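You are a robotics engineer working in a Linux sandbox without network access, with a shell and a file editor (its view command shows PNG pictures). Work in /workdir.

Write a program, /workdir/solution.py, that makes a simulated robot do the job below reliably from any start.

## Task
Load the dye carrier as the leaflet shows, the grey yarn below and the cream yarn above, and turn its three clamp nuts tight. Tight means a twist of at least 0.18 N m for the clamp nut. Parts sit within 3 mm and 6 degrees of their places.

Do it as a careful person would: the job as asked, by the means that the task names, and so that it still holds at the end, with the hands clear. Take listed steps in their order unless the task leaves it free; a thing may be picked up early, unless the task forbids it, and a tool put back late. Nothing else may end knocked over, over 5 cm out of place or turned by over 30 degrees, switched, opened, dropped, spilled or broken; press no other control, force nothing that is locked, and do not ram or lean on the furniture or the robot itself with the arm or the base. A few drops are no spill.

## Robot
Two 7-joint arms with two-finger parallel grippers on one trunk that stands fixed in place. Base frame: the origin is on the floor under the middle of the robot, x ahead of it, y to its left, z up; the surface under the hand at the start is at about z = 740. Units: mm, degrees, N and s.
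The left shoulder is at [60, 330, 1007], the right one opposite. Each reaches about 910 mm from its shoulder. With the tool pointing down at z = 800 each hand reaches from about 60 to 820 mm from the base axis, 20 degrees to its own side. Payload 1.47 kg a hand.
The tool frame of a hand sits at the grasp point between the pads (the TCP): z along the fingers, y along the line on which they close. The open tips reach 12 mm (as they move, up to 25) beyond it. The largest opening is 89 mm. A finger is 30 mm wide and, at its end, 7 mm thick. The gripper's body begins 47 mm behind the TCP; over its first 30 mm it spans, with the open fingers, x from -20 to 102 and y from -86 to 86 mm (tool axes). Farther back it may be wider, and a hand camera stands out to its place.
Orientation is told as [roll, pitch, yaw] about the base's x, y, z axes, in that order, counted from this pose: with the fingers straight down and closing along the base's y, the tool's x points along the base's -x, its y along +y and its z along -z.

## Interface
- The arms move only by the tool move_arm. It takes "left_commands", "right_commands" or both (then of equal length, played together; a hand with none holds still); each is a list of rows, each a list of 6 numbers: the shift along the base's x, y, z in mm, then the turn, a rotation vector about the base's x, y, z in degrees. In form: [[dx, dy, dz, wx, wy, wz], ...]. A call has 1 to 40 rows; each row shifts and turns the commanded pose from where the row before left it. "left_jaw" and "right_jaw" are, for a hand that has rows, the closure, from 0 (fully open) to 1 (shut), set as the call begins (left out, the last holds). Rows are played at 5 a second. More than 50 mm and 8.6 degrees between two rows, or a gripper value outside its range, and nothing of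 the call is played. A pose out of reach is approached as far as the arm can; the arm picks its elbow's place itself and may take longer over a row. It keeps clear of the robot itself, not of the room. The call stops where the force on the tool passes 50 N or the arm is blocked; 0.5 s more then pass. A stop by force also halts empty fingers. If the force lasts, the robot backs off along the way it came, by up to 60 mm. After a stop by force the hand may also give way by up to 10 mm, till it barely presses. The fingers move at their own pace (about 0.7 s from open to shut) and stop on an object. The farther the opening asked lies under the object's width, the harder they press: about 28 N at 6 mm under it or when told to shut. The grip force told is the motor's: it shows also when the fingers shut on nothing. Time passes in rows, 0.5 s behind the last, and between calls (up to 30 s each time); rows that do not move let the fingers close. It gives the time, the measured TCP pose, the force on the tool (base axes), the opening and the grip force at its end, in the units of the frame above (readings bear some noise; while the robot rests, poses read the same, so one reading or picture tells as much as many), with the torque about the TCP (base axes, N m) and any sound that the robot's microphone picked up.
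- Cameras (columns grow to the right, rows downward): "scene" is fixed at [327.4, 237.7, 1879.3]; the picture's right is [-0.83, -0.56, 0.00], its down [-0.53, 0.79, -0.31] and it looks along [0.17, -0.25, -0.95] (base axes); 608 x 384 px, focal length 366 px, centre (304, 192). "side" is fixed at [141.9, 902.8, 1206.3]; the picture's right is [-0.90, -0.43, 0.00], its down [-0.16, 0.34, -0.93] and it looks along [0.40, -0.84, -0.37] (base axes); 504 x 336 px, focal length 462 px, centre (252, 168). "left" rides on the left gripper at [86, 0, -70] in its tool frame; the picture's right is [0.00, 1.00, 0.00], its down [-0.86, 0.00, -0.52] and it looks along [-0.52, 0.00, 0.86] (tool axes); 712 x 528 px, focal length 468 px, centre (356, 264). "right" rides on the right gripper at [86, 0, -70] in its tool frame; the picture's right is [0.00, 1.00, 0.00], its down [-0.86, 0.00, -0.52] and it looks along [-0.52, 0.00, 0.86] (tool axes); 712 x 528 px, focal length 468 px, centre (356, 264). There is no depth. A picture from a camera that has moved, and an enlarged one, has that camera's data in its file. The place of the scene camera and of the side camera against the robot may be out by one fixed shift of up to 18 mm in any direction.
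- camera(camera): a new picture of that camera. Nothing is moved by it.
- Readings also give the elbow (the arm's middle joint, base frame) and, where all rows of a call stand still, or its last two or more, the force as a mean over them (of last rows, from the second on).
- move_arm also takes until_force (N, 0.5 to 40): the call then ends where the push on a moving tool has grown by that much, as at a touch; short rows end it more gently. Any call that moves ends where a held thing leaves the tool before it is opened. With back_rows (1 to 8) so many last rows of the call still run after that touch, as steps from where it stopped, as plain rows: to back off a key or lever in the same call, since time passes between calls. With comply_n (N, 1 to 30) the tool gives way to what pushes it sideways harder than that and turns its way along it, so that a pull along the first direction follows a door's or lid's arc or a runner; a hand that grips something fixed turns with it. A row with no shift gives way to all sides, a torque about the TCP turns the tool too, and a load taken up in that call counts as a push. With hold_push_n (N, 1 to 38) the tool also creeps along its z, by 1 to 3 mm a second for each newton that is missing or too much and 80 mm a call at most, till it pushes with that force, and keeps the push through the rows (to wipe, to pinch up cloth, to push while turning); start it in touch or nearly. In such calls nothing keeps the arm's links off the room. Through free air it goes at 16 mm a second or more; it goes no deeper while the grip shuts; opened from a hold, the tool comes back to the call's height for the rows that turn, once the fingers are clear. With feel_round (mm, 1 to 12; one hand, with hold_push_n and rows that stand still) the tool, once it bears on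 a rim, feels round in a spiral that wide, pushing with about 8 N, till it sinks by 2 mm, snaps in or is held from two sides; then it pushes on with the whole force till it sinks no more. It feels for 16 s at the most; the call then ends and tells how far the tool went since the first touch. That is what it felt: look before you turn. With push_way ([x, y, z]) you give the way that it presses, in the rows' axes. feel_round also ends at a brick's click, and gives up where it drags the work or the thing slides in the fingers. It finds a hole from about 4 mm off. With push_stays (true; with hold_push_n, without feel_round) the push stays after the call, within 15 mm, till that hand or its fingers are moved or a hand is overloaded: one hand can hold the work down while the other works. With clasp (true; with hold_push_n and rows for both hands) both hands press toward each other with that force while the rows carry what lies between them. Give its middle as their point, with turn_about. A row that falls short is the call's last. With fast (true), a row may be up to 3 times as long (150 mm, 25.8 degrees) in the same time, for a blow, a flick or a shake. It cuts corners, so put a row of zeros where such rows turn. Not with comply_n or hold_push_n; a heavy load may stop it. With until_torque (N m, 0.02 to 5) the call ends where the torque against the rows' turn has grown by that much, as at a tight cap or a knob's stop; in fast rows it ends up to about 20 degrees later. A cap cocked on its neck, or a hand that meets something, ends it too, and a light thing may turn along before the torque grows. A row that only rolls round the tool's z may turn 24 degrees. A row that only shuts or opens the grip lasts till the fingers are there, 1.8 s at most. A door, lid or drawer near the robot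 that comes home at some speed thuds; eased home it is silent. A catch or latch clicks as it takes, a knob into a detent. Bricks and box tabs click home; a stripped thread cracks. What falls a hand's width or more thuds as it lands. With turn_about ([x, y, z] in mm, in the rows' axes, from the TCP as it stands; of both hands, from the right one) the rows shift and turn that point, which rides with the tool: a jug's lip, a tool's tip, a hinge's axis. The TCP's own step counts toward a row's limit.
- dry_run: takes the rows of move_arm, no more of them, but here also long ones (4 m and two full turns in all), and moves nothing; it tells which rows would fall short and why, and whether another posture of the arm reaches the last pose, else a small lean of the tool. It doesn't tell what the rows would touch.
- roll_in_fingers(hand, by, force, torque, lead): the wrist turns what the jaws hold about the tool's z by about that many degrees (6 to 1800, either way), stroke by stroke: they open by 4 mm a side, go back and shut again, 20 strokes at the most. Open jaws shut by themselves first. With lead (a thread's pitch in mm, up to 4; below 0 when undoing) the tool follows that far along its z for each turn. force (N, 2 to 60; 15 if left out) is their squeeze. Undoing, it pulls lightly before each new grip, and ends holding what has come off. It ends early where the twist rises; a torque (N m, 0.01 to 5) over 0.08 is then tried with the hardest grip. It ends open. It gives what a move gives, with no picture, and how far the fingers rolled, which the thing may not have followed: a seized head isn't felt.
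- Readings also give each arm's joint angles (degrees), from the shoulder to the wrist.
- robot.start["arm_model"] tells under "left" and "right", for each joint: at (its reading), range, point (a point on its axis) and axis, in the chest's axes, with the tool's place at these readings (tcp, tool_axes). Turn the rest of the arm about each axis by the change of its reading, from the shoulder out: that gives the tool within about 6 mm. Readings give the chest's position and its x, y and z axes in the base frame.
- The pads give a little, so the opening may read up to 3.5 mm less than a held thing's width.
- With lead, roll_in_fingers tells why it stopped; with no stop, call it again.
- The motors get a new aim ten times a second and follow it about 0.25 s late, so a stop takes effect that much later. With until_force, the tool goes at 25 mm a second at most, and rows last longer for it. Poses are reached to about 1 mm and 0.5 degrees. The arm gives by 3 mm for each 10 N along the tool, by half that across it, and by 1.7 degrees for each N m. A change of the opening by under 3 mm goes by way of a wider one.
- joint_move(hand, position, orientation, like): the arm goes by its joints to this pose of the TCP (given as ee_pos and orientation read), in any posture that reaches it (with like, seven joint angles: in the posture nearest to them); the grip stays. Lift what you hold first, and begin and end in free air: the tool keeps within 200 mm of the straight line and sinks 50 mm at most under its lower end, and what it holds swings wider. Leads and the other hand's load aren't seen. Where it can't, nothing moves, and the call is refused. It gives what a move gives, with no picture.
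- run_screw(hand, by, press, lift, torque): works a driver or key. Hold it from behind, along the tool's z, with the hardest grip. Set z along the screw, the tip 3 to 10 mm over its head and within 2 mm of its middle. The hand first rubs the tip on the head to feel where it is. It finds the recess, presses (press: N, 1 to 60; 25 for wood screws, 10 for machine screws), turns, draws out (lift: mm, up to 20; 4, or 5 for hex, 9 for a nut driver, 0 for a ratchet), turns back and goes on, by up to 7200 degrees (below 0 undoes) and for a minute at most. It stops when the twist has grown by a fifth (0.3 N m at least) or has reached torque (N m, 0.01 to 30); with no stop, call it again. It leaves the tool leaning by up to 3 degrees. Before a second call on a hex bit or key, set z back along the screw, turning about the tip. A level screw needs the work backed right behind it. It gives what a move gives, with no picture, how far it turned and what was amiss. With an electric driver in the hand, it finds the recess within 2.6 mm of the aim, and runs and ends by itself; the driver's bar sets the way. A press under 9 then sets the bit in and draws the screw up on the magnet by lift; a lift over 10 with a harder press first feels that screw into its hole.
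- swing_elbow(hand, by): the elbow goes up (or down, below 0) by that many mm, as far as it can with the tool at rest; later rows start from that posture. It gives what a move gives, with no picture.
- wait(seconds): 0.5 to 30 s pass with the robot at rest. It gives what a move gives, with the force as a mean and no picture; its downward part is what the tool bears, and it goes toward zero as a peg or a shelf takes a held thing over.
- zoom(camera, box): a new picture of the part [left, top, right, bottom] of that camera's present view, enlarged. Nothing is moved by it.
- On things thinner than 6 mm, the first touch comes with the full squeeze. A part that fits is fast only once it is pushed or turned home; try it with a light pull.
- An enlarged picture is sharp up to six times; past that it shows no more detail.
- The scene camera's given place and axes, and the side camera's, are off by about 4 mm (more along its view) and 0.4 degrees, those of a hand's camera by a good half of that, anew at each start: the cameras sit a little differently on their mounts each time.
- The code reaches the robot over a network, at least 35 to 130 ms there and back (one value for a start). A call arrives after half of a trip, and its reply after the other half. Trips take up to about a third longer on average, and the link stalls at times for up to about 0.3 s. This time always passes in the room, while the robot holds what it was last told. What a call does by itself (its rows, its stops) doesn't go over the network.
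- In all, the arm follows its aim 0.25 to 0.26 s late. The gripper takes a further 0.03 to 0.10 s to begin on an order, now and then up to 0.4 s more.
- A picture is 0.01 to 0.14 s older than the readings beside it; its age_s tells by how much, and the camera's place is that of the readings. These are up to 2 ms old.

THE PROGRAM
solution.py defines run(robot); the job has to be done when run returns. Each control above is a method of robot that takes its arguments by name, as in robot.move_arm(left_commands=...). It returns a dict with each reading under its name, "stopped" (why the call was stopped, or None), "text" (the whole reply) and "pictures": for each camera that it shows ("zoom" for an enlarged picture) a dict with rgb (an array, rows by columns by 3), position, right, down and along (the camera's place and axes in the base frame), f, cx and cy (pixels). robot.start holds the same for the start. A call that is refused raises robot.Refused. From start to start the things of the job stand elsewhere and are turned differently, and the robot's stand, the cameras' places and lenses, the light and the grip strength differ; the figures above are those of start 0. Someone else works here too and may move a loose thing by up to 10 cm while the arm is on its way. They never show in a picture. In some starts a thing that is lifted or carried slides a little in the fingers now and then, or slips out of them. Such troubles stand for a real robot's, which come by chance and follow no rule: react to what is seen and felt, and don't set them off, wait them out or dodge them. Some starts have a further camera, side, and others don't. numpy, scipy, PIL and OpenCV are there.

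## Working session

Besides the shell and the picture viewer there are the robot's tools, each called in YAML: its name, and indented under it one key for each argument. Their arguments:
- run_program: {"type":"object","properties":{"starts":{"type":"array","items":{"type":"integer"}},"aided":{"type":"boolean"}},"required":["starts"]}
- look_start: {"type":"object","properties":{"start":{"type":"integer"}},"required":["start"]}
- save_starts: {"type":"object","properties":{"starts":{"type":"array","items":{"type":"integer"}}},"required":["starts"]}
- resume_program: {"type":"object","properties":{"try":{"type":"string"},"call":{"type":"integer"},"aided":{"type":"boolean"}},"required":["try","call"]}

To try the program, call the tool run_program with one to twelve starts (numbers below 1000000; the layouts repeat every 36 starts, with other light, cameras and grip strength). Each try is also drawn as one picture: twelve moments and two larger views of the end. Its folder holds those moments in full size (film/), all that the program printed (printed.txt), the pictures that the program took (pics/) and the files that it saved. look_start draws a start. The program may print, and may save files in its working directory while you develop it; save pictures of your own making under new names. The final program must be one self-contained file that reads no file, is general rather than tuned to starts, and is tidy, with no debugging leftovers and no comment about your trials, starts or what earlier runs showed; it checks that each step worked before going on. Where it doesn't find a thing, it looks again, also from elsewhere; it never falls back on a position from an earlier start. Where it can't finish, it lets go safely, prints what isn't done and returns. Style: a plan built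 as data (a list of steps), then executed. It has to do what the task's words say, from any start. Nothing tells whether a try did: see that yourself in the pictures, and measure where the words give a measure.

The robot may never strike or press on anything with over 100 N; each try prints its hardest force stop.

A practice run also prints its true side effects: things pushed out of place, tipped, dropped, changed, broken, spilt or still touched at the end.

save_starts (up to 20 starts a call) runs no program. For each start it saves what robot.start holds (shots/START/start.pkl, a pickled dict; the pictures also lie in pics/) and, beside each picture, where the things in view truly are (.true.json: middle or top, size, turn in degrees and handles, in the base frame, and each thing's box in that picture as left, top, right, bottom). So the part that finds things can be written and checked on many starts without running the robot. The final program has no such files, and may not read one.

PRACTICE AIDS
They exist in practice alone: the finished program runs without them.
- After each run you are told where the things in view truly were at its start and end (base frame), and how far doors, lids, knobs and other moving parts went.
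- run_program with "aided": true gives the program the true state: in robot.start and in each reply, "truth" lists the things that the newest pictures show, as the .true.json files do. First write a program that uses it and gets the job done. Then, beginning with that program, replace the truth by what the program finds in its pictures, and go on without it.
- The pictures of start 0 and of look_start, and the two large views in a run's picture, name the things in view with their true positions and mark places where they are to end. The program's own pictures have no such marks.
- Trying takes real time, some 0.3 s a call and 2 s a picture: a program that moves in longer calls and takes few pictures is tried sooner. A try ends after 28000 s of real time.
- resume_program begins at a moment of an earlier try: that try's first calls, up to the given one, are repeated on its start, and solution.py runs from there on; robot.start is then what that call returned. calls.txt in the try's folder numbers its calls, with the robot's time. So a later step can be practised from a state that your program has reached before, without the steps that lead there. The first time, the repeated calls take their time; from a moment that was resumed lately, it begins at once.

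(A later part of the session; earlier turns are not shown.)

View /workdir/runs/032_start162/film.png

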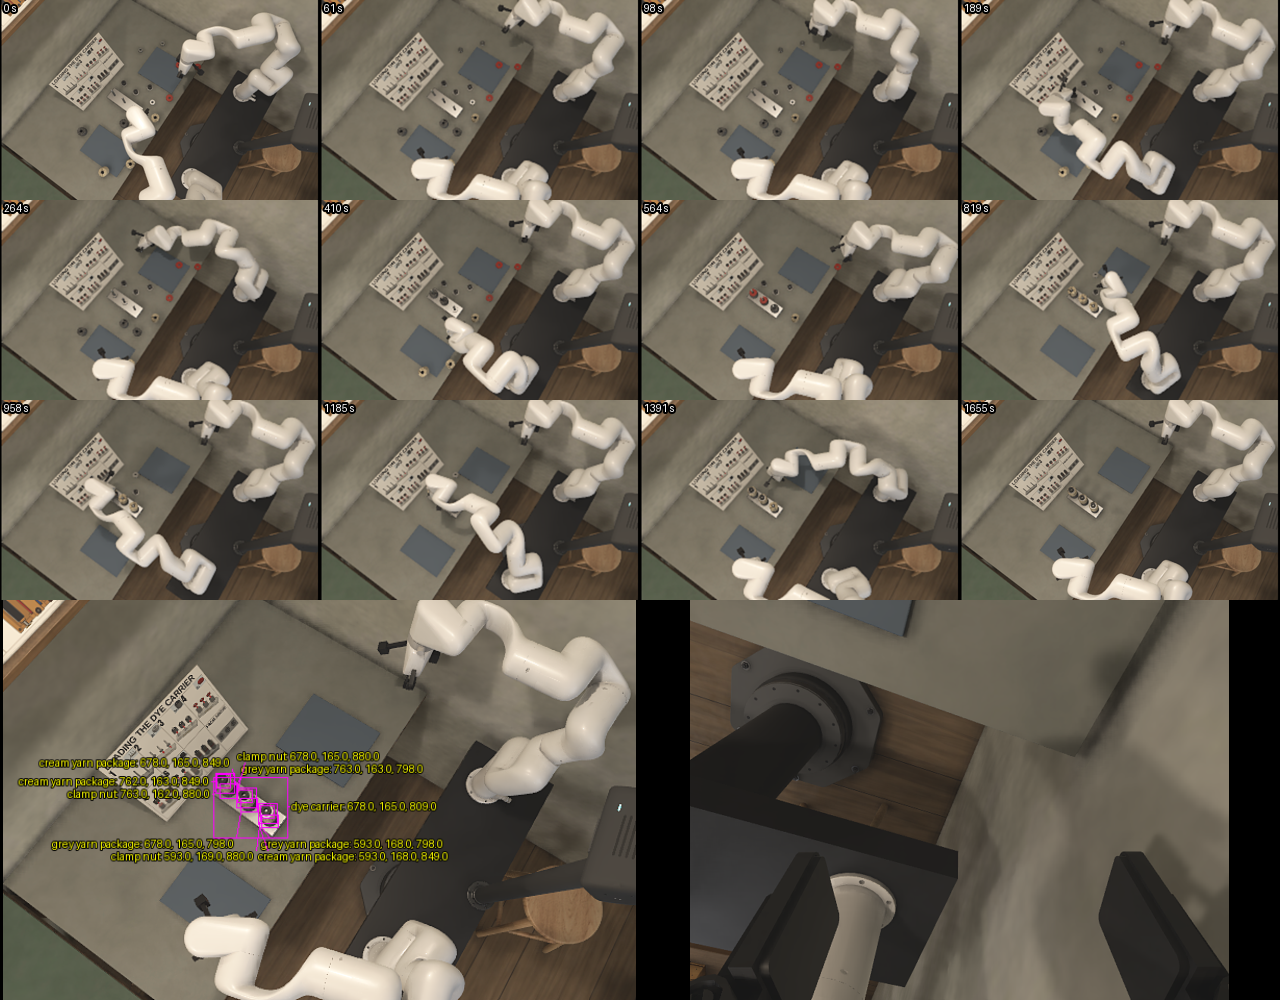

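```bash
cd /workdir && cat src/a_head.py src/e_hand.py
```

```text
"""Load the dye carrier: steel seats, grey yarn, red spacers, cream yarn, then three clamp nuts turned tight.

The hand cameras find the parts by fitting their outlines to the pictures. Each step of PLAN, at the end of this
file, checks by sight and touch that it worked, and is tried again if it did not.

Units are mm, degrees, N and N m; places are in the robot's base frame.
"""
from copy import copy
from dataclasses import dataclass, field, replace
from functools import partial
from itertools import permutations, product
from typing import NamedTuple

import cv2
import numpy as np
from scipy.ndimage import gaussian_filter1d
from scipy.spatial.transform import Rotation


# ---------------------------------------------------------------- the things and the job

@dataclass(frozen=True)
class Kind:
    """A sort of ring-shaped part."""
    name: str
    height: float
    radius: float           # of the wall that the fingers hold
    eye: float              # radius of the plainest circle round the bore, as seen from afar
    circles: tuple          # radius, and depth below the top, of the edges round its top face
    bite: float             # how far the fingertips go below the top face
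    look: tuple             # least and most redness, yellowness, brightness and roughness of its top face
    flange: float = 0.0     # radius of a washer under the wall
    grain: float = 0.35     # size of surface detail that is not an edge


SEAT = Kind('steel seat', 13, 17.9, 7.2, ((17.9, 0.9), (17, 0), (8, 0), (6.5, 1.5)), 11,
            ((-0.1, 0.1), (-0.25, 0.1), (-0.45, 2), (0, 0.06)))
GREY = Kind('grey yarn package', 42, 26.4, 9.8, ((25.2, 0), (10, 0), (8.2, 0), (6.6, 1.4)), 20,
            ((-0.1, 0.07), (-0.15, 0.05), (-0.9, 0.25), (0.02, 1)), grain=0.65)
SPACER = Kind('red spacer', 9, 23.8, 7.0, ((23.8, 0), (8, 0), (6.5, 1.5)), 8,
              ((0.35, 2), (0.35, 2), (-1, 0.5), (0, 0.06)))
CREAM = replace(GREY, name='cream yarn package', look=((0, 0.2), (0.06, 0.35), (-0.25, 1.2), (0.02, 1)))
NUT = Kind('clamp nut', 21, 15.35, 5.6, ((15.35, 0), (6.3, 0), (5.35, 1)), 15,
           ((-0.1, 0.1), (-0.2, 0.06), (-1.5, -0.15), (0, 0.04)), flange=20.7)
LAYERS = (SEAT, GREY, SPACER, CREAM, NUT)       # the leaflet's order, from the bottom up

TABLE = 740.0                   # height of the table top
REGION = (220, 1020, -760, 820)  # x and y limits of the search
MAT = 9.0                       # thickness of a mat
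FLANGE = 3.0                    # thickness of the nut's washer
PLATE = (125.0, 42.5, 24.0)     # half length, half width and height of the carrier's base
FILLET = 3.0                    # radius of its rounded edges
SPINDLES = (-85.0, 0.0, 85.0)   # along the base
SHANK = 6.0                     # radius of a spindle
THREAD = 10.0                   # length of its threaded end
TIP = 138.0                     # spindle tips over the table
LEAFLET = (212.0, 315.0, 20.0)   # half its width, the length of its face and how far that leans back
UP = np.array([0.0, 0.0, 1.0])


class Trouble(Exception):
    """A step did not work out; it may be tried again."""


# ---------------------------------------------------------------- geometry

def unit(v):
    return v / np.maximum(np.linalg.norm(v, axis=-1, keepdims=True), 1e-9)


def cross(a, b):
    return np.array([a[1] * b[2] - a[2] * b[1], a[2] * b[0] - a[0] * b[2], a[0] * b[1] - a[1] * b[0]])


def turn(vector):
    """Rotation matrix of a rotation vector in degrees."""
    return cv2.Rodrigues(np.radians(vector, dtype=float))[0]


def turn_between(a, b):
    """Rotation vector that takes orientation a to orientation b."""
    return Rotation.from_matrix(b @ a.T).as_rotvec(degrees=True)


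def angle_between(a, b):
    return np.degrees(np.arccos(np.clip(a @ b, -1, 1)))


def upright_to(axis):
    """The shortest rotation that takes the vertical to an axis; by way of a half turn if that points down."""
    if axis[2] < -0.8:
        return upright_to(-axis) * [1, -1, -1]
    return turn(unit(cross(UP, axis)) * angle_between(UP, axis))


def heading(degrees):
    return np.array([np.cos(np.radians(degrees)), np.sin(np.radians(degrees)), 0.0])


RING = np.array([heading(a) for a in range(0, 360, 10)])


def apart(a, b):
    """Distance as seen from above."""
    return np.hypot(a[..., 0] - b[..., 0], a[..., 1] - b[..., 1])


def grid(box, step, z):
    """Points of a level grid over (x0, x1, y0, y1); rows follow x and columns y."""
    x, y = np.meshgrid(np.arange(box[0], box[1], step), np.arange(box[2], box[3], step), indexing='ij')
    return np.stack([x, y, np.full(x.shape, float(z))], -1)


def tip_reach(gap):
    """How far the fingertips stand beyond the TCP at an opening."""
    return np.interp(gap, [0, 27, 36, 45, 53, 63, 71, 89], [24.8, 25, 24.4, 23.5, 22.4, 20.6, 18.4, 12.2])


class Drum(NamedTuple):
    """A solid cylinder; `circles` are the edges round its top face, if they are more than a plain rim."""
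    foot: np.ndarray
    axis: np.ndarray
    radius: float
    height: float
    circles: tuple = ()

    def outline(self, lens):
        """Points and tangents of its rims and of its two sides as seen from a lens."""
        top = self.foot + self.height * self.axis
        if (2 * lens - top - self.foot) @ self.axis < 0:
            return self._replace(foot=top, axis=-self.axis).outline(lens)
        u = unit(cross(self.axis, lens - self.foot + 1e-6))
        v = cross(self.axis, u)
        circles = self.circles or ((self.radius, 0),)
        face = [radius for radius, depth in circles if not depth]
        bevel, from_above = self.radius - max(face), unit(lens - top) @ self.axis > 0.2
        points, tangents = [], []
        for radius, depth in (*circles, (self.radius, self.height - bevel)):
            a = np.linspace(0, 2 * np.pi, int(24 + radius), endpoint=False)[:, None]
            ring = top - depth * self.axis + radius * (np.cos(a) * u + np.sin(a) * v)
            seen = np.ones(len(a), bool)
            if 0 < depth < self.height / 2 and from_above:  # a chamfer's lower edge, where it appears on the top
                ring += (lens - ring) * depth / ((lens - ring) @ self.axis)[:, None]
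                out = np.linalg.norm(ring - top, axis=1)
                seen = (out < min(face)) | (out > max(face))
            points.append(ring[seen])
            tangents.append((np.cos(a) * v - np.sin(a) * u)[seen])
        along = np.arange(2, self.height - 1, 3.0)[:, None] * self.axis
        s = min(self.radius / max(abs((lens - self.foot) @ v), 1e-6), 1.0)
        for side in (-1, 1):
            points.append(self.foot + along + self.radius * (side * np.sqrt(1 - s * s) * u - s * v))
            tangents.append(np.broadcast_to(self.axis, along.shape))
        return np.vstack(points), np.vstack(tangents)

    def distance(self, points):
        h = (points - self.foot) @ self.axis
        r = np.linalg.norm(points - self.foot - h[..., None] * self.axis, axis=-1)
        return outside(np.stack([r - self.radius, abs(h - self.height / 2) - self.height / 2], -1))

    def hides(self, points, lens):
        """Which points lie behind or inside it."""
        start, way = points - self.foot, lens - points
        h, dh = start @ self.axis, way @ self.axis + 1e-9
        p, dp = start - h[..., None] * self.axis, way - dh[..., None] * self.axis
        t0, t1 = (0.2 - h) / dh, (self.height - 0.2 - h) / dh
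        first, last = np.maximum(np.minimum(t0, t1), 0), np.minimum(np.maximum(t0, t1), 1)
        t = np.clip(-(p * dp).sum(-1) / ((dp * dp).sum(-1) + 1e-9), first, last)
        return (first < last) & (np.linalg.norm(p + t[..., None] * dp, axis=-1) < self.radius - 0.1)


class Box(NamedTuple):
    """A solid box: its middle, its axes as columns and half its size."""
    middle: np.ndarray
    axes: np.ndarray
    half: np.ndarray

    def distance(self, points):
        return outside(abs((points - self.middle) @ self.axes) - self.half)


def outside(excess):
    """Signed distance from a solid, given how far a point is beyond each of its faces."""
    return np.linalg.norm(np.maximum(excess, 0), axis=-1) + np.minimum(excess.max(-1), 0)


def box_hides(low, high, points, lens):
    """Which points lie behind an axis-parallel box."""
    way = lens - points + 1e-9
    a, b = (np.array(low) - points) / way, (np.array(high) - points) / way
    return np.maximum(np.minimum(a, b).max(-1), 0) < np.minimum(np.maximum(a, b).min(-1), 1)


class Body:
    """Something made of drums, whose outline can be laid on a picture."""

    def outline(self, lens):
        return [np.vstack(a) for a in zip(*(drum.outline(lens) for drum in self.drums()))]

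    def hides(self, points, lens):
        return np.any([drum.hides(points, lens) for drum in self.drums()], axis=0)


@dataclass(eq=False)
class Part(Body):
    """One part: the middle of its top face and its axis."""
    kind: Kind
    top: np.ndarray
    axis: np.ndarray = field(default_factory=lambda: UP)

    @property
    def foot(self):
        return self.top - self.kind.height * self.axis

    @property
    def middle(self):
        return (self.top + self.foot) / 2

    @property
    def tilt(self):
        return round(angle_between(self.axis, UP), 1)

    @property
    def fallen(self):
        return self.tilt > 60

    @property
    def lowest(self):
        downhill = -unit(UP - self.axis[2] * self.axis)
        return min((drum.foot + rise * drum.axis + drum.radius * downhill
                    for drum in self.drums() for rise in (0, drum.height)), key=lambda point: point[2])

    @property
    def pivot(self):
        return self.top

    @property
    def grain(self):
        return self.kind.grain

    def drums(self):
        k = self.kind
        if not k.flange:
            return [Drum(self.foot, self.axis, k.radius, k.height, k.circles)]
        return [Drum(self.foot, self.axis, k.flange, FLANGE),
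                Drum(self.foot + FLANGE * self.axis, self.axis, k.radius, k.height - FLANGE, k.circles)]

    def moved(self, shift, rotation=(0, 0, 0)):
        return replace(self, top=self.top + shift, axis=turn(rotation) @ self.axis)


@dataclass(eq=False)
class Carrier(Body):
    """The dye carrier: the middle of its underside, the heading of its long side and the parts on each spindle."""
    pivot: np.ndarray
    yaw: float
    loads: list = field(default_factory=lambda: [0, 0, 0])
    grain = 0.35

    @property
    def axes(self):
        return turn([0, 0, self.yaw])

    @property
    def plate(self):
        return Box(self.pivot, self.axes, np.array(PLATE))

    def on_spindle(self, spindle, height):
        return self.pivot + SPINDLES[spindle] * heading(self.yaw) + height * UP

    def tip(self, spindle):
        return self.on_spindle(spindle, TIP)

    def seated(self, spindle, layer):
        """The part of a layer where it belongs."""
        return Part(LAYERS[layer], self.on_spindle(spindle, PLATE[2] + sum(k.height for k in LAYERS[:layer + 1])))

    def drums(self):
        drums = []
        for spindle, load in enumerate(self.loads):
            drums += [Drum(self.on_spindle(spindle, PLATE[2]), UP, SHANK, TIP - THREAD - PLATE[2]),
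                      Drum(self.on_spindle(spindle, TIP - THREAD), UP, SHANK - 1, THREAD - 0.5)]
            drums += [drum for layer in range(load) for drum in self.seated(spindle, layer).drums()]
        return drums

    def outline(self, lens):
        lines = [super().outline(lens)]
        for across, side, rise in product((0, 1), (-1, 1), (-1, 1)):
            out, along = side * self.axes[:, across], self.axes[:, 1 - across]
            points = (self.pivot + (PLATE[across] - FILLET) * out + (PLATE[2] / 2 + rise * (PLATE[2] / 2 - FILLET)) * UP
                      + np.arange(6 - PLATE[1 - across], PLATE[1 - across] - 5, 4)[:, None] * along)
            normal = unit(cross(along, points[0] - lens))
            normal *= np.sign(normal @ out)
            if normal[2] * rise > 0:
                lines.append((points + FILLET * normal, np.broadcast_to(along, points.shape)))
        return [np.vstack(a) for a in zip(*lines)]

    def hides(self, points, lens):
        size = np.array(PLATE) - FILLET / 2
        local = ((points - self.pivot) @ self.axes, (lens - self.pivot) @ self.axes)
        return super().hides(points, lens) | box_hides(size * [-1, -1, 0] + FILLET / 2 * UP, size, *local)

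    def moved(self, shift, rotation=(0, 0, 0)):
        return replace(self, pivot=self.pivot + shift, yaw=self.yaw + rotation[2])


# ---------------------------------------------------------------- one arm

OPENING = 88.8          # of the open gripper
STRETCH = (250, 641)    # least and most distance of the wrist from the shoulder
TWIST = 150.0           # most that the last joint is turned either way
SLACK = 14.0            # how much wider than a part the fingers open
GIVE = 0.15             # how far the arm gives for each newton across the tool
ALOFT = TABLE + 172     # the hand and its load travel above this


class Pose(NamedTuple):
    """The TCP and the tool's axes as columns."""
    tcp: np.ndarray
    axes: np.ndarray

    @property
    def up(self):
        return -self.axes[:, 2]

    @property
    def facing(self):
        """Heading of the side that carries the camera."""
        x = upright_to(self.up).T @ self.axes[:, 0]
        return np.degrees(np.arctan2(x[1], x[0]))

    @property
    def exit(self):
        """The steepest way up that keeps the fingers as far from a part between them as they are."""
        return unit(UP - self.axes[2, 1] * self.axes[:, 1])

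    def raised(self, by):
        return self.shifted(by * self.exit)

    def shifted(self, shift):
        return Pose(self.tcp + shift, self.axes)

    def carry(self, part):
        """A part given in the tool frame, in the base frame."""
        return replace(part, top=self.tcp + self.axes @ part.top, axis=self.axes @ part.axis)

    def inside(self, part):
        """A part given in the base frame, in the tool frame."""
        return replace(part, top=(part.top - self.tcp) @ self.axes, axis=part.axis @ self.axes)


def posed(tcp, facing, up=UP):
    x = upright_to(up) @ heading(facing)
    return Pose(np.array(tcp, float), np.column_stack([x, cross(x, up), -up]))


def looking(target, facing, lean, distance):
    """The pose whose camera has a target in the middle of its picture; `lean` raises the camera's side."""
    axes = posed(target, facing, turn(lean * heading(facing - 90)) @ UP).axes
    return Pose(target - axes @ (LENS + distance * LENS_AXES[2]), axes)


def holding(held, part, facing):
    """The pose that brings a part in the fingers to the place of `part`."""
    y = unit(held.axis[1] * held.axis - [0, 1, 0])
    axes = upright_to(part.axis) @ turn([0, 0, facing]) @ np.array([cross(y, held.axis), y, held.axis])
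    return Pose(part.top - axes @ held.top, axes)


def in_rows(start, poses):
    """The poses, with more between them wherever a step is too long for one row."""
    for pose in poses:
        shift, rotation = pose.tcp - start.tcp, turn_between(start.axes, pose.axes)
        count = int(max(np.linalg.norm(shift) / 49, np.linalg.norm(rotation) / 8.3)) + 1
        for t in np.arange(1, count + 1) / count:
            yield Pose(start.tcp + t * shift, turn(t * rotation) @ start.axes)
        start = pose


def gripper_balls(gap):
    """The gripper as balls (x, y, z, radius) in the tool frame."""
    half, tip = gap / 2, tip_reach(gap)
    side = [(x, half + 3.5, tip - back, 3.5) for x in (-11.5, -4, 4, 11.5) for back in (3.5, 12, 24, 36)]
    side += [(0, half + 7, tip - 17, 7), (0, half + 7, tip - 30, 7), (-5, half + 9, tip - 46, 11),
             (5, half + 9, tip - 46, 11), (0, half + 27, tip - 60, 11), (0, half + 39, tip - 75, 11),
             (0, 14, -68, 22), (0, 29, -68, 24), (0, 21, -105, 34), (0, 12, -145, 44), (-42, 12, -99, 24)]
    side += [(x, y, -53, 8) for x in (-14, 14) for y in (5, 16, 27)]
    middle = [(0, 0, -68, 22), (93, 0, -78, 23), (60, 0, -108, 10), (0, 0, -200, 46), (0, 0, -250, 50)]
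    return np.vstack([side, np.multiply(side, [1, -1, 1, 1]), middle])


def wrapped(degrees):
    return (degrees + 180) % 360 - 180


class Hand:
    """One arm with its gripper and camera."""

    def __init__(self, robot, side, bench):
        self.robot, self.side, self.bench = robot, side, bench
        self.sign = 1 if side == 'left' else -1
        self.shoulder = np.array([60.0, 330.0 * self.sign, 1007.0])
        self.rest = posed((440, 500 if side == 'left' else -370, 1060), -20 * self.sign)
        parked = np.array([270, -620 if side == 'left' else 750, 1280])
        self.other_arm = Box(parked, np.eye(3), np.array([290, 340, 250]))
        self.mount, self.tint = np.zeros(6), np.zeros(2)
        self.held = None        # what it holds, in the tool frame
        self.reply = robot.start
        self.aim = self.pose    # the commanded pose

    def read(self, name):
        return np.array(self.reply[f'{self.side}_{name}'], float)

    @property
    def pose(self):
        orientation = Rotation.from_euler('xyz', self.read('orientation'), degrees=True).as_matrix()
        return Pose(self.read('ee_pos'), orientation * [-1, 1, -1])

    @property
    def gap(self):
        return float(self.read('finger_gap'))

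    @property
    def load(self):
        """What it holds, in the base frame."""
        return self.pose.carry(self.held) if self.held else None

    # where it can go

    def azimuth(self, point):
        return np.degrees(np.arctan2(point[1] - self.shoulder[1], point[0] - self.shoulder[0]))

    def wrist(self, pose):
        joint = pose.tcp + 247 * pose.up
        out = joint - self.shoulder
        return joint - 76 * unit(out - (out @ pose.up) * pose.up)

    def stretch(self, pose):
        return np.linalg.norm(self.wrist(pose) - self.shoulder)

    def twist(self, pose):
        """About how far a pose turns the last joint."""
        return wrapped(pose.facing - self.azimuth(pose.tcp + 247 * pose.up))

    def reaches(self, pose):
        return STRETCH[0] < self.stretch(pose) < STRETCH[1] and abs(self.twist(pose)) < TWIST

    def balls(self, poses, gap):
        """Centres and radii of balls that cover the gripper and the wrist at each pose."""
        local = gripper_balls(gap)
        centres = np.array([pose.tcp + local[:, :3] @ pose.axes.T for pose in poses])
        wrists = np.array([self.wrist(pose) for pose in poses])[:, None]
        forearms = wrists + 65 * self.sign * unit(np.cross(UP, wrists - self.shoulder))
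        return np.hstack([centres, wrists, forearms]), np.r_[local[:, 3], 55, 50]

    def clearance(self, poses, gap, without=None):
        """For each pose, the least room between the arm and the things on the table."""
        centres, radii = self.balls(poses, gap)
        middle = centres.mean((0, 1))
        reach = np.linalg.norm(centres - middle, axis=-1).max() + 90
        near = [solid for solid in self.bench.solids(without) if solid.distance(middle) < reach] + [self.other_arm]
        return np.min([(solid.distance(centres) - radii).min(1) for solid in near], axis=0)

    def floor_lift(self, poses, width, margin=0.0):
        """For each pose, how far the fingers must stay above it to close on a width without scraping the floor."""
        balls = [self.balls(poses, gap) for gap in (width, width + SLACK)]
        low = [(radii + 0.8 + self.bench.floor(centres, radii + margin) - centres[..., 2]).max(1)
               for centres, radii in balls]
        return np.maximum(np.max(low, axis=0), 0)

    def drawn_in(self, pose, by=0.0):
        """A pose brought level toward the shoulder, by at least so much and till it is within reach."""
        inward = -heading(self.azimuth(pose.tcp))
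        pose = pose.shifted(by * inward)
        return pose.shifted(1.1 * max(self.stretch(pose) - STRETCH[1] + 2, 0) * inward)

    def aloft(self, pose, higher=0.0, nearer=0.0):
        """A pose raised till fingers and load are over the spindles."""
        lowest = min(pose.tcp[2] - 29, pose.carry(self.held).lowest[2] if self.held else np.inf)
        return self.drawn_in(pose.shifted((max(ALOFT - lowest, 0) + higher) * UP), nearer)

    def line(self, a, b, step):
        """Poses, a row apart, from a to b; the hand turns the way that keeps its last joint off its ends."""
        joint = self.sign * self.read('joint angles')[6]
        first, last = (joint + wrapped(twist - joint) if abs(wrapped(twist - joint)) < 45 else twist
                       for twist in (self.twist(a), self.twist(b)))
        swing = wrapped(b.facing - a.facing)
        expected = last - first + self.azimuth(b.tcp) - self.azimuth(a.tcp)
        swing += 360 * round((expected - swing) / 360)
        count = max(np.linalg.norm(b.tcp - a.tcp) / step, (abs(swing) + angle_between(a.up, b.up)) / 7.5, 1)
        return [posed(a.tcp + t * (b.tcp - a.tcp), a.facing + t * swing, unit(a.up + t * (b.up - a.up)))
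                for t in np.linspace(0, 1, int(np.ceil(count)) + 1)[1:]]

    def route(self, goal):
        """Poses that go up, across with room to spare, and down to a goal."""
        options = []
        for higher, nearer in product((0, 50, 110), (0, 50, 110)):
            a, b = self.aloft(self.aim), self.aloft(goal)
            a2, b2 = self.aloft(self.aim, higher, nearer), self.aloft(goal, higher, nearer)
            across = [self.aloft(pose) for pose in self.line(a, a2, 40) + self.line(a2, b2, 40) + self.line(b2, b, 40)]
            room = self.clearance([a] + across, max(self.gap, 70))
            path = self.line(self.aim, a, 25) + [a] + across + [b] + self.line(b, goal, 25) + [goal]
            options.append((room.min() - min(room[0] - 1, room[-1] - 1, 15), path))
            if options[-1][0] > 0:
                break
        shortfall, path = max(options, key=lambda option: option[0])
        if shortfall < -12:
            raise Trouble(f'the {self.side} hand has no free way')
        return path

    # what it does

    def play(self, poses, gap=None, **options):
        """Move through the poses, one a row. Returns why the move was stopped, or None."""
        if gap is not None:
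            options[f'{self.side}_jaw'] = float(np.clip(1 - gap / OPENING, 0, 1))
        poses = list(in_rows(self.aim, poses))
        for first in range(0, len(poses), 40):
            rows, aim = [], self.aim
            for pose in poses[first:first + 40]:
                row = np.round(np.r_[pose.tcp - aim.tcp, turn_between(aim.axes, pose.axes)], 1)
                aim = Pose(aim.tcp + row[:3], turn(row[3:]) @ aim.axes)
                rows.append(row.tolist())
            self.reply = self.robot.move_arm(**{f'{self.side}_commands': rows}, **options)
            self.aim = self.pose if self.reply['stopped'] else aim
            if self.reply['stopped']:
                return self.reply['stopped']
        return None

    def move(self, poses, gap=None, **options):
        """Move through free air."""
        if stopped := self.play(poses, gap, **options):
            raise Trouble(f'the {self.side} hand was stopped: {stopped}')

    def travel(self, goal, gap=None):
        """Go to a pose by way of the free air over the table; near the wall in stages, watching the elbow."""
        for again in (False, True):
            if again or self.elbow_has_drifted():
                self.raise_elbow()
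            path = self.route(goal)
            while path:
                near_wall = (i for i, pose in enumerate(path) if pose.tcp[1] < self.bench.wall + 360)
                count = max(next(near_wall, len(path)), 4)
                self.move(path[:count], gap)
                path = path[count:]
                if path and self.aloft(self.aim).tcp[2] < self.aim.tcp[2] + 1 and self.elbow_has_drifted():
                    self.raise_elbow()
                    path[:1] = self.line(self.aim, path[0], 45)
            if np.linalg.norm(self.pose.tcp - goal.tcp) < 12:
                return
            self.aim = self.pose
        raise Trouble(f'the {self.side} hand did not get to its place')

    def elbow_has_drifted(self):
        """Whether the elbow stands well aside of the upright plane through shoulder and wrist, and can go back."""
        elbow = self.read('elbow')
        outward = self.sign * (elbow - self.shoulder) @ heading(self.azimuth(self.wrist(self.aim)) + 90)
        most = 20 if elbow[1] < self.bench.wall + 260 else 40
        return abs(self.twist(self.aim)) < TWIST + 15 and not -90 < outward < most

    def raise_elbow(self):
        """Bring the elbow back over the arm."""
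        self.rise()
        j = self.read('joint angles')
        upright = [wrapped(j[0] + j[2]), j[1], 0, j[3], 0, j[5], j[6]]
        try:
            self.reply = self.robot.joint_move(hand=self.side, position=self.read('ee_pos').tolist(),
                                               orientation=self.read('orientation').tolist(), like=upright)
        except self.robot.Refused:
            self.reply = self.robot.swing_elbow(hand=self.side, by=300)
        self.aim = self.pose

    def rise(self, least=0.0):
        """Go straight up into the free air, giving way to a spindle that the load may be on."""
        height = max(self.aloft(self.aim).tcp[2] - self.aim.tcp[2], least)
        if height > 1:
            self.move(self.line(self.aim, self.aim.shifted(height * UP), 8 if self.held else 20),
                      **({'comply_n': 4} if self.held else {}))
            self.aim = self.pose

    def feel_to(self, goal, force, **options):
        """Go straight to a pose close by; True if something is met on the way."""
        stopped = self.play(self.line(self.aim, goal, 5), until_force=force, **options)
        if stopped or options:
            self.aim = self.pose
        self.check_grip()
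        return bool(stopped)

    def feel_round(self, width):
        """Feel for the spindle's tip with the bore of the load, press the load down on it and ease off sideways."""
        self.play([self.aim] * 3, hold_push_n=6, feel_round=width, push_way=[0, 0, -1])
        self.aim = self.pose
        self.move([self.aim.shifted(GIVE * self.read('ft_force') * [1, 1, 0])])
        self.check_grip()

    def has_load(self):
        return self.held is not None and -5 < self.gap - 2 * self.held.kind.radius < 3

    def check_grip(self):
        if self.held and not self.has_load():
            raise Trouble(f'the {self.held.kind.name} has left the fingers')

    def twist_on(self, point):
        """The torque with which the hand turns clockwise about the vertical through a point."""
        return self.read('torque')[2] + cross(self.pose.tcp - point, self.read('ft_force'))[2] / 1000

    def grip(self, gap):
        self.play([self.aim], gap)

    def take(self, held):
        """Close the fingers on a part that is at a given place between them, and squeeze it if it is there."""
        self.grip(2 * held.kind.radius - 8)
        self.held = held
        if not self.has_load():
            self.held = None
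            raise Trouble(f'the fingers did not close on the {held.kind.name}')
        self.grip(0)

    def let_go(self):
        self.grip(2 * self.held.kind.radius + SLACK)
        self.held = None
        self.rise(25)

    def settle(self, target, within=0.5):
        """Correct what is left between the measured pose and a target close by."""
        for _ in range(4):
            shift, rotation = target.tcp - self.pose.tcp, turn_between(self.pose.axes, target.axes)
            if np.linalg.norm(shift) < within and np.linalg.norm(rotation) < 0.5:
                return
            if np.linalg.norm(shift) > 12 or np.linalg.norm(rotation) > 6:
                raise Trouble(f'the {self.side} hand did not get to its place')
            if shift @ self.read('ft_force') < -4 * np.linalg.norm(shift):
                raise Trouble(f'something is in the way of the {self.side} hand')
            self.move([Pose(self.aim.tcp + 0.9 * shift, turn(0.9 * rotation) @ self.aim.axes)] * 2)

    def look(self):
        picture = self.robot.camera(camera=self.side)['pictures'][self.side]
        return View(picture, self.mount, self.tint, self.gap, self.load)
```

```bash
cd /workdir && cat src/f_plan.py src/x_log.py
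```

```text
# ---------------------------------------------------------------- choosing hands, grips and ways

LEANS = (0, 8, 16, 24, 32, 40)      # of the tool against a part's axis; leaning adds reach
SWINGS = ((50, -28), (35, -28), (-15, 55), (0, 55))     # leans at which a fallen part is taken and put down
HOVER = TABLE + 98                  # height of the TCP for the last look at a part
LEAST_SWEEP = 64                    # the shortest stroke on a nut that is of use
PEEK = 45.0                         # step aside from which the camera sees a spindle past the load


class Grasp(NamedTuple):
    cost: float
    hand: Hand
    part: Part
    held: Part      # the part in the tool frame
    facing: float


def in_fingers(kind, lean):
    """Where a part sits in the tool frame when the lowest corner of the pads has its bite on it."""
    axis = np.array([np.sin(np.radians(lean)), 0, -np.cos(np.radians(lean))])
    tip = tip_reach(2 * kind.radius)
    crossing = np.array([-0.3 * np.clip(lean, -20, 20), 0, tip])
    corner = np.array([-11.5 * np.sign(lean), 0, tip - 3.5]) - 3.5 * axis
    return Part(kind, crossing + axis * (kind.bite + (corner - crossing) @ axis), axis)


def by_the_waist(kind, lean):
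    """Where a fallen part sits in the tool frame when the pads have it by its widest place."""
    wide = replace(kind, name=f'fallen {kind.name}', radius=max(kind.radius, kind.flange))
    axis = in_fingers(kind, lean).axis
    waist = kind.height - FLANGE / 2 if kind.flange else kind.height / 2
    return Part(wide, (tip_reach(2 * wide.radius) - 9) * UP + waist * axis, axis)


def hover(pose):
    return pose.raised(max((HOVER - pose.tcp[2]) / pose.exit[2], 30))


def strain(hand, pose):
    """A cost for reaching far, leaning with the arm folded, being under the other arm and twisting the wrist."""
    far = max(hand.stretch(pose) - 610, 0)
    folded = 4 * max(380 - hand.stretch(pose), 0) * (1 - pose.up[2])
    across = max(-hand.sign * pose.tcp[1] - 220, 0)
    return (far + folded + across) / 12 + (hand.twist(pose) / 130) ** 4


def grasp_room(hand, part, poses, width):
    """The least room beside a part for open fingers that come down to each of the poses."""
    return np.min([hand.clearance([pose.raised(rise) for pose in poses], width + SLACK, part)
                   for rise in (0, 25, 60, 110)], axis=0)


def best_grasp(hand, part, held):
    """The best way to have the hand round a part on the table with a given hold on it, or None."""
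    poses = {facing: holding(held, part, facing) for facing in range(0, 360, 12)}
    poses = {facing: pose for facing, pose in poses.items() if hand.reaches(pose) and hand.reaches(hover(pose))}
    if not poses:
        return None
    width = 2 * held.kind.radius
    rooms = grasp_room(hand, part, list(poses.values()), width)
    lifts = np.transpose([hand.floor_lift(list(poses.values()), width, margin) for margin in (0, 3, 7)])
    tried = [facing for place, facing in hand.bench.tried if apart(place, part.top) < 15]
    grasps = []
    for (facing, pose), room, lift in zip(poses.items(), rooms, lifts):
        if room > 2 and lift[0] < part.kind.bite - 3:
            repeats = sum(abs(wrapped(2 * (facing - before))) < 50 for before in tried)
            cost = 40 / min(room, 20) + lift[0] ** 2 / 3 + lift.mean() + 12 * repeats + strain(hand, pose)
            grasps.append(Grasp(cost, hand, part, held.moved(-lift[0] * pose.exit @ pose.axes), facing))
    return min(grasps, key=lambda grasp: grasp.cost, default=None)


def over_tip(held, carrier, spindle, facing, height):
    """The pose that has the underside of the load so far over a spindle's tip."""
    return holding(held, Part(held.kind, carrier.tip(spindle) + (height + held.kind.height) * UP), facing)


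def peek_pose(held, carrier, spindle, facing):
    return over_tip(held, carrier, spindle, facing, ALOFT - TABLE - TIP).shifted(-PEEK * heading(facing))


def turning_arc(hand, held, spindle):
    """The facing at which a stroke on a nut begins and how far it can go clockwise."""
    carrier = hand.bench.carrier
    facings = hand.azimuth(carrier.tip(spindle)) + np.arange(140, -141, -8)
    low, high = ([over_tip(held, carrier, spindle, facing, height) for facing in facings] for height in (-8, 6))
    free = hand.clearance(low, 2 * NUT.radius + SLACK) > 2
    best, start = (0, 0), None
    for facing, is_free, a, b in zip(facings, free, low, high):
        start = (facing if start is None else start) if is_free and hand.reaches(a) and hand.reaches(b) else None
        if start is not None and start - facing > best[1]:
            best = (start, start - facing)
    return best


def best_placing(hand, held, spindle):
    """Cost, facing and depth below the tip for putting a held part on a spindle, or None."""
    carrier, kind = hand.bench.carrier, held.kind

    def reachable(facing):
        return hand.reaches(over_tip(held, carrier, spindle, facing, 15)) and \
            hand.stretch(peek_pose(held, carrier, spindle, facing)) < STRETCH[1] + 15

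    if kind is NUT:
        start, sweep = turning_arc(hand, held, spindle)
        facing = next((f for f in np.arange(start, start - sweep + 55, -8) if reachable(f)), None)
        return None if facing is None else (800 / sweep, facing, 0.0)
    full = carrier.tip(spindle)[2] - carrier.seated(spindle, LAYERS.index(kind)).foot[2]
    depths = np.r_[np.arange(0, full - 3, 3), full - 1.5]
    options = []
    for facing in filter(reachable, range(0, 360, 15)):
        poses = [over_tip(held, carrier, spindle, facing, -depth) for depth in depths]
        count = np.logical_and.accumulate(hand.clearance(poses, 2 * kind.radius + SLACK) > 2.5).sum()
        if count and depths[count - 1] > 30:
            options.append(((full - depths[count - 1]) / 8 + strain(hand, poses[0]), facing, depths[count - 1]))
    return min(options, default=None)


def direct_grasp(hands, parts, spindles):
    """The grasp with which one hand takes a part to the first of the spindles, leaving the others their best parts.

    None if that part has to be put down nearer first."""
    best = {}
    for hand, lean in product(hands, LEANS):
        held = in_fingers(parts[0].kind, lean)
        grasps = [grasp for part in parts if (grasp := best_grasp(hand, part, held))]
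        placings = {spindle: best_placing(hand, held, spindle) for spindle in spindles if grasps}
        for grasp, spindle in product(grasps, spindles):
            cost = grasp.cost + placings[spindle][0] + lean / 4 if placings[spindle] else np.inf
            if cost < (best[grasp.part, spindle].cost if (grasp.part, spindle) in best else np.inf):
                best[grasp.part, spindle] = grasp._replace(cost=cost)
    order = min(permutations(parts), key=lambda order: sum(
        best[pair].cost if pair in best else 40 + (pair[1] == spindles[0]) for pair in zip(order, spindles)))
    return best.get((order[0], spindles[0]))


def free_spots(bench, kind):
    """Parts of a kind as they would stand on level, free places of the table."""
    known = np.array([bench.carrier.pivot] + [mat.middle for mat in bench.mats])
    points = grid((known[:, 0].min() - 110, 760, -420, 560), 22, TABLE + MAT).reshape(-1, 3)
    floors = bench.floor(points[:, None] + (kind.radius + 18) * RING[::3])
    rooms = np.min([solid.distance(points) for solid in bench.solids()], axis=0) - kind.radius
    return [Part(kind, np.r_[point[:2], floor[0] + kind.height])
            for point, floor, room in zip(points, floors, rooms) if not np.ptp(floor) and room > 30]


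def relay(hands, parts, spindle):
    """A grasp of one of the parts and a place to put it from which a hand can take it on to a spindle, or None."""
    kind = parts[0].kind
    spots = free_spots(hands[0].bench, kind)
    grasps = [grasp._replace(cost=grasp.cost + lean / 4) for hand, part, lean in product(hands, parts, LEANS)
              if (grasp := best_grasp(hand, part, in_fingers(kind, lean)))]
    tip = hands[0].bench.carrier.tip(spindle)
    taker = min(hands, key=lambda hand: apart(hand.shoulder, tip))
    for grasp in sorted(grasps, key=lambda grasp: grasp.cost)[:4]:
        def awkwardness(spot):
            return sum(max(abs(apart(hand.shoulder, spot.top) - 540), 110) for hand in (grasp.hand, taker)) \
                + apart(spot.top, tip) / 10
        for spot in sorted(spots, key=awkwardness)[:30:2]:
            if (down := best_grasp(grasp.hand, spot, grasp.held)) and down.cost < 8 \
                    and (onward := direct_grasp(hands, [spot], [spindle])) and onward.cost < 25:
                return grasp, spot
    return None


def righting_grasp(hands, part):
    """The best grasp of a fallen part and the lean at which the hand then has it about a right angle further up."""
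    options = [(grasp, last) for hand, (first, last), sense in product(hands, SWINGS, (-1, 1))
               if (sense * (last - first) > 0 or not part.kind.flange)
               and (grasp := best_grasp(hand, part, by_the_waist(part.kind, first + sense * part.tilt)))]
    if not options:
        raise Trouble(f'a fallen {part.kind.name} cannot be reached')
    return min(options, key=lambda option: option[0].cost)


def nut_grip(hands, spindle):
    """The hand and the hold that give long strokes on a spindle's nut."""
    options = [(min(sweep, 200) - 5 * lean, hand, held) for hand, lean in product(hands, LEANS)
               if (sweep := turning_arc(hand, held := in_fingers(NUT, lean), spindle)[1]) >= LEAST_SWEEP]
    if not options:
        raise Trouble('no hand can turn the clamp nut')
    return max(options, key=lambda option: option[0])[1:]cat: src/x_log.py: No such file or directory
```

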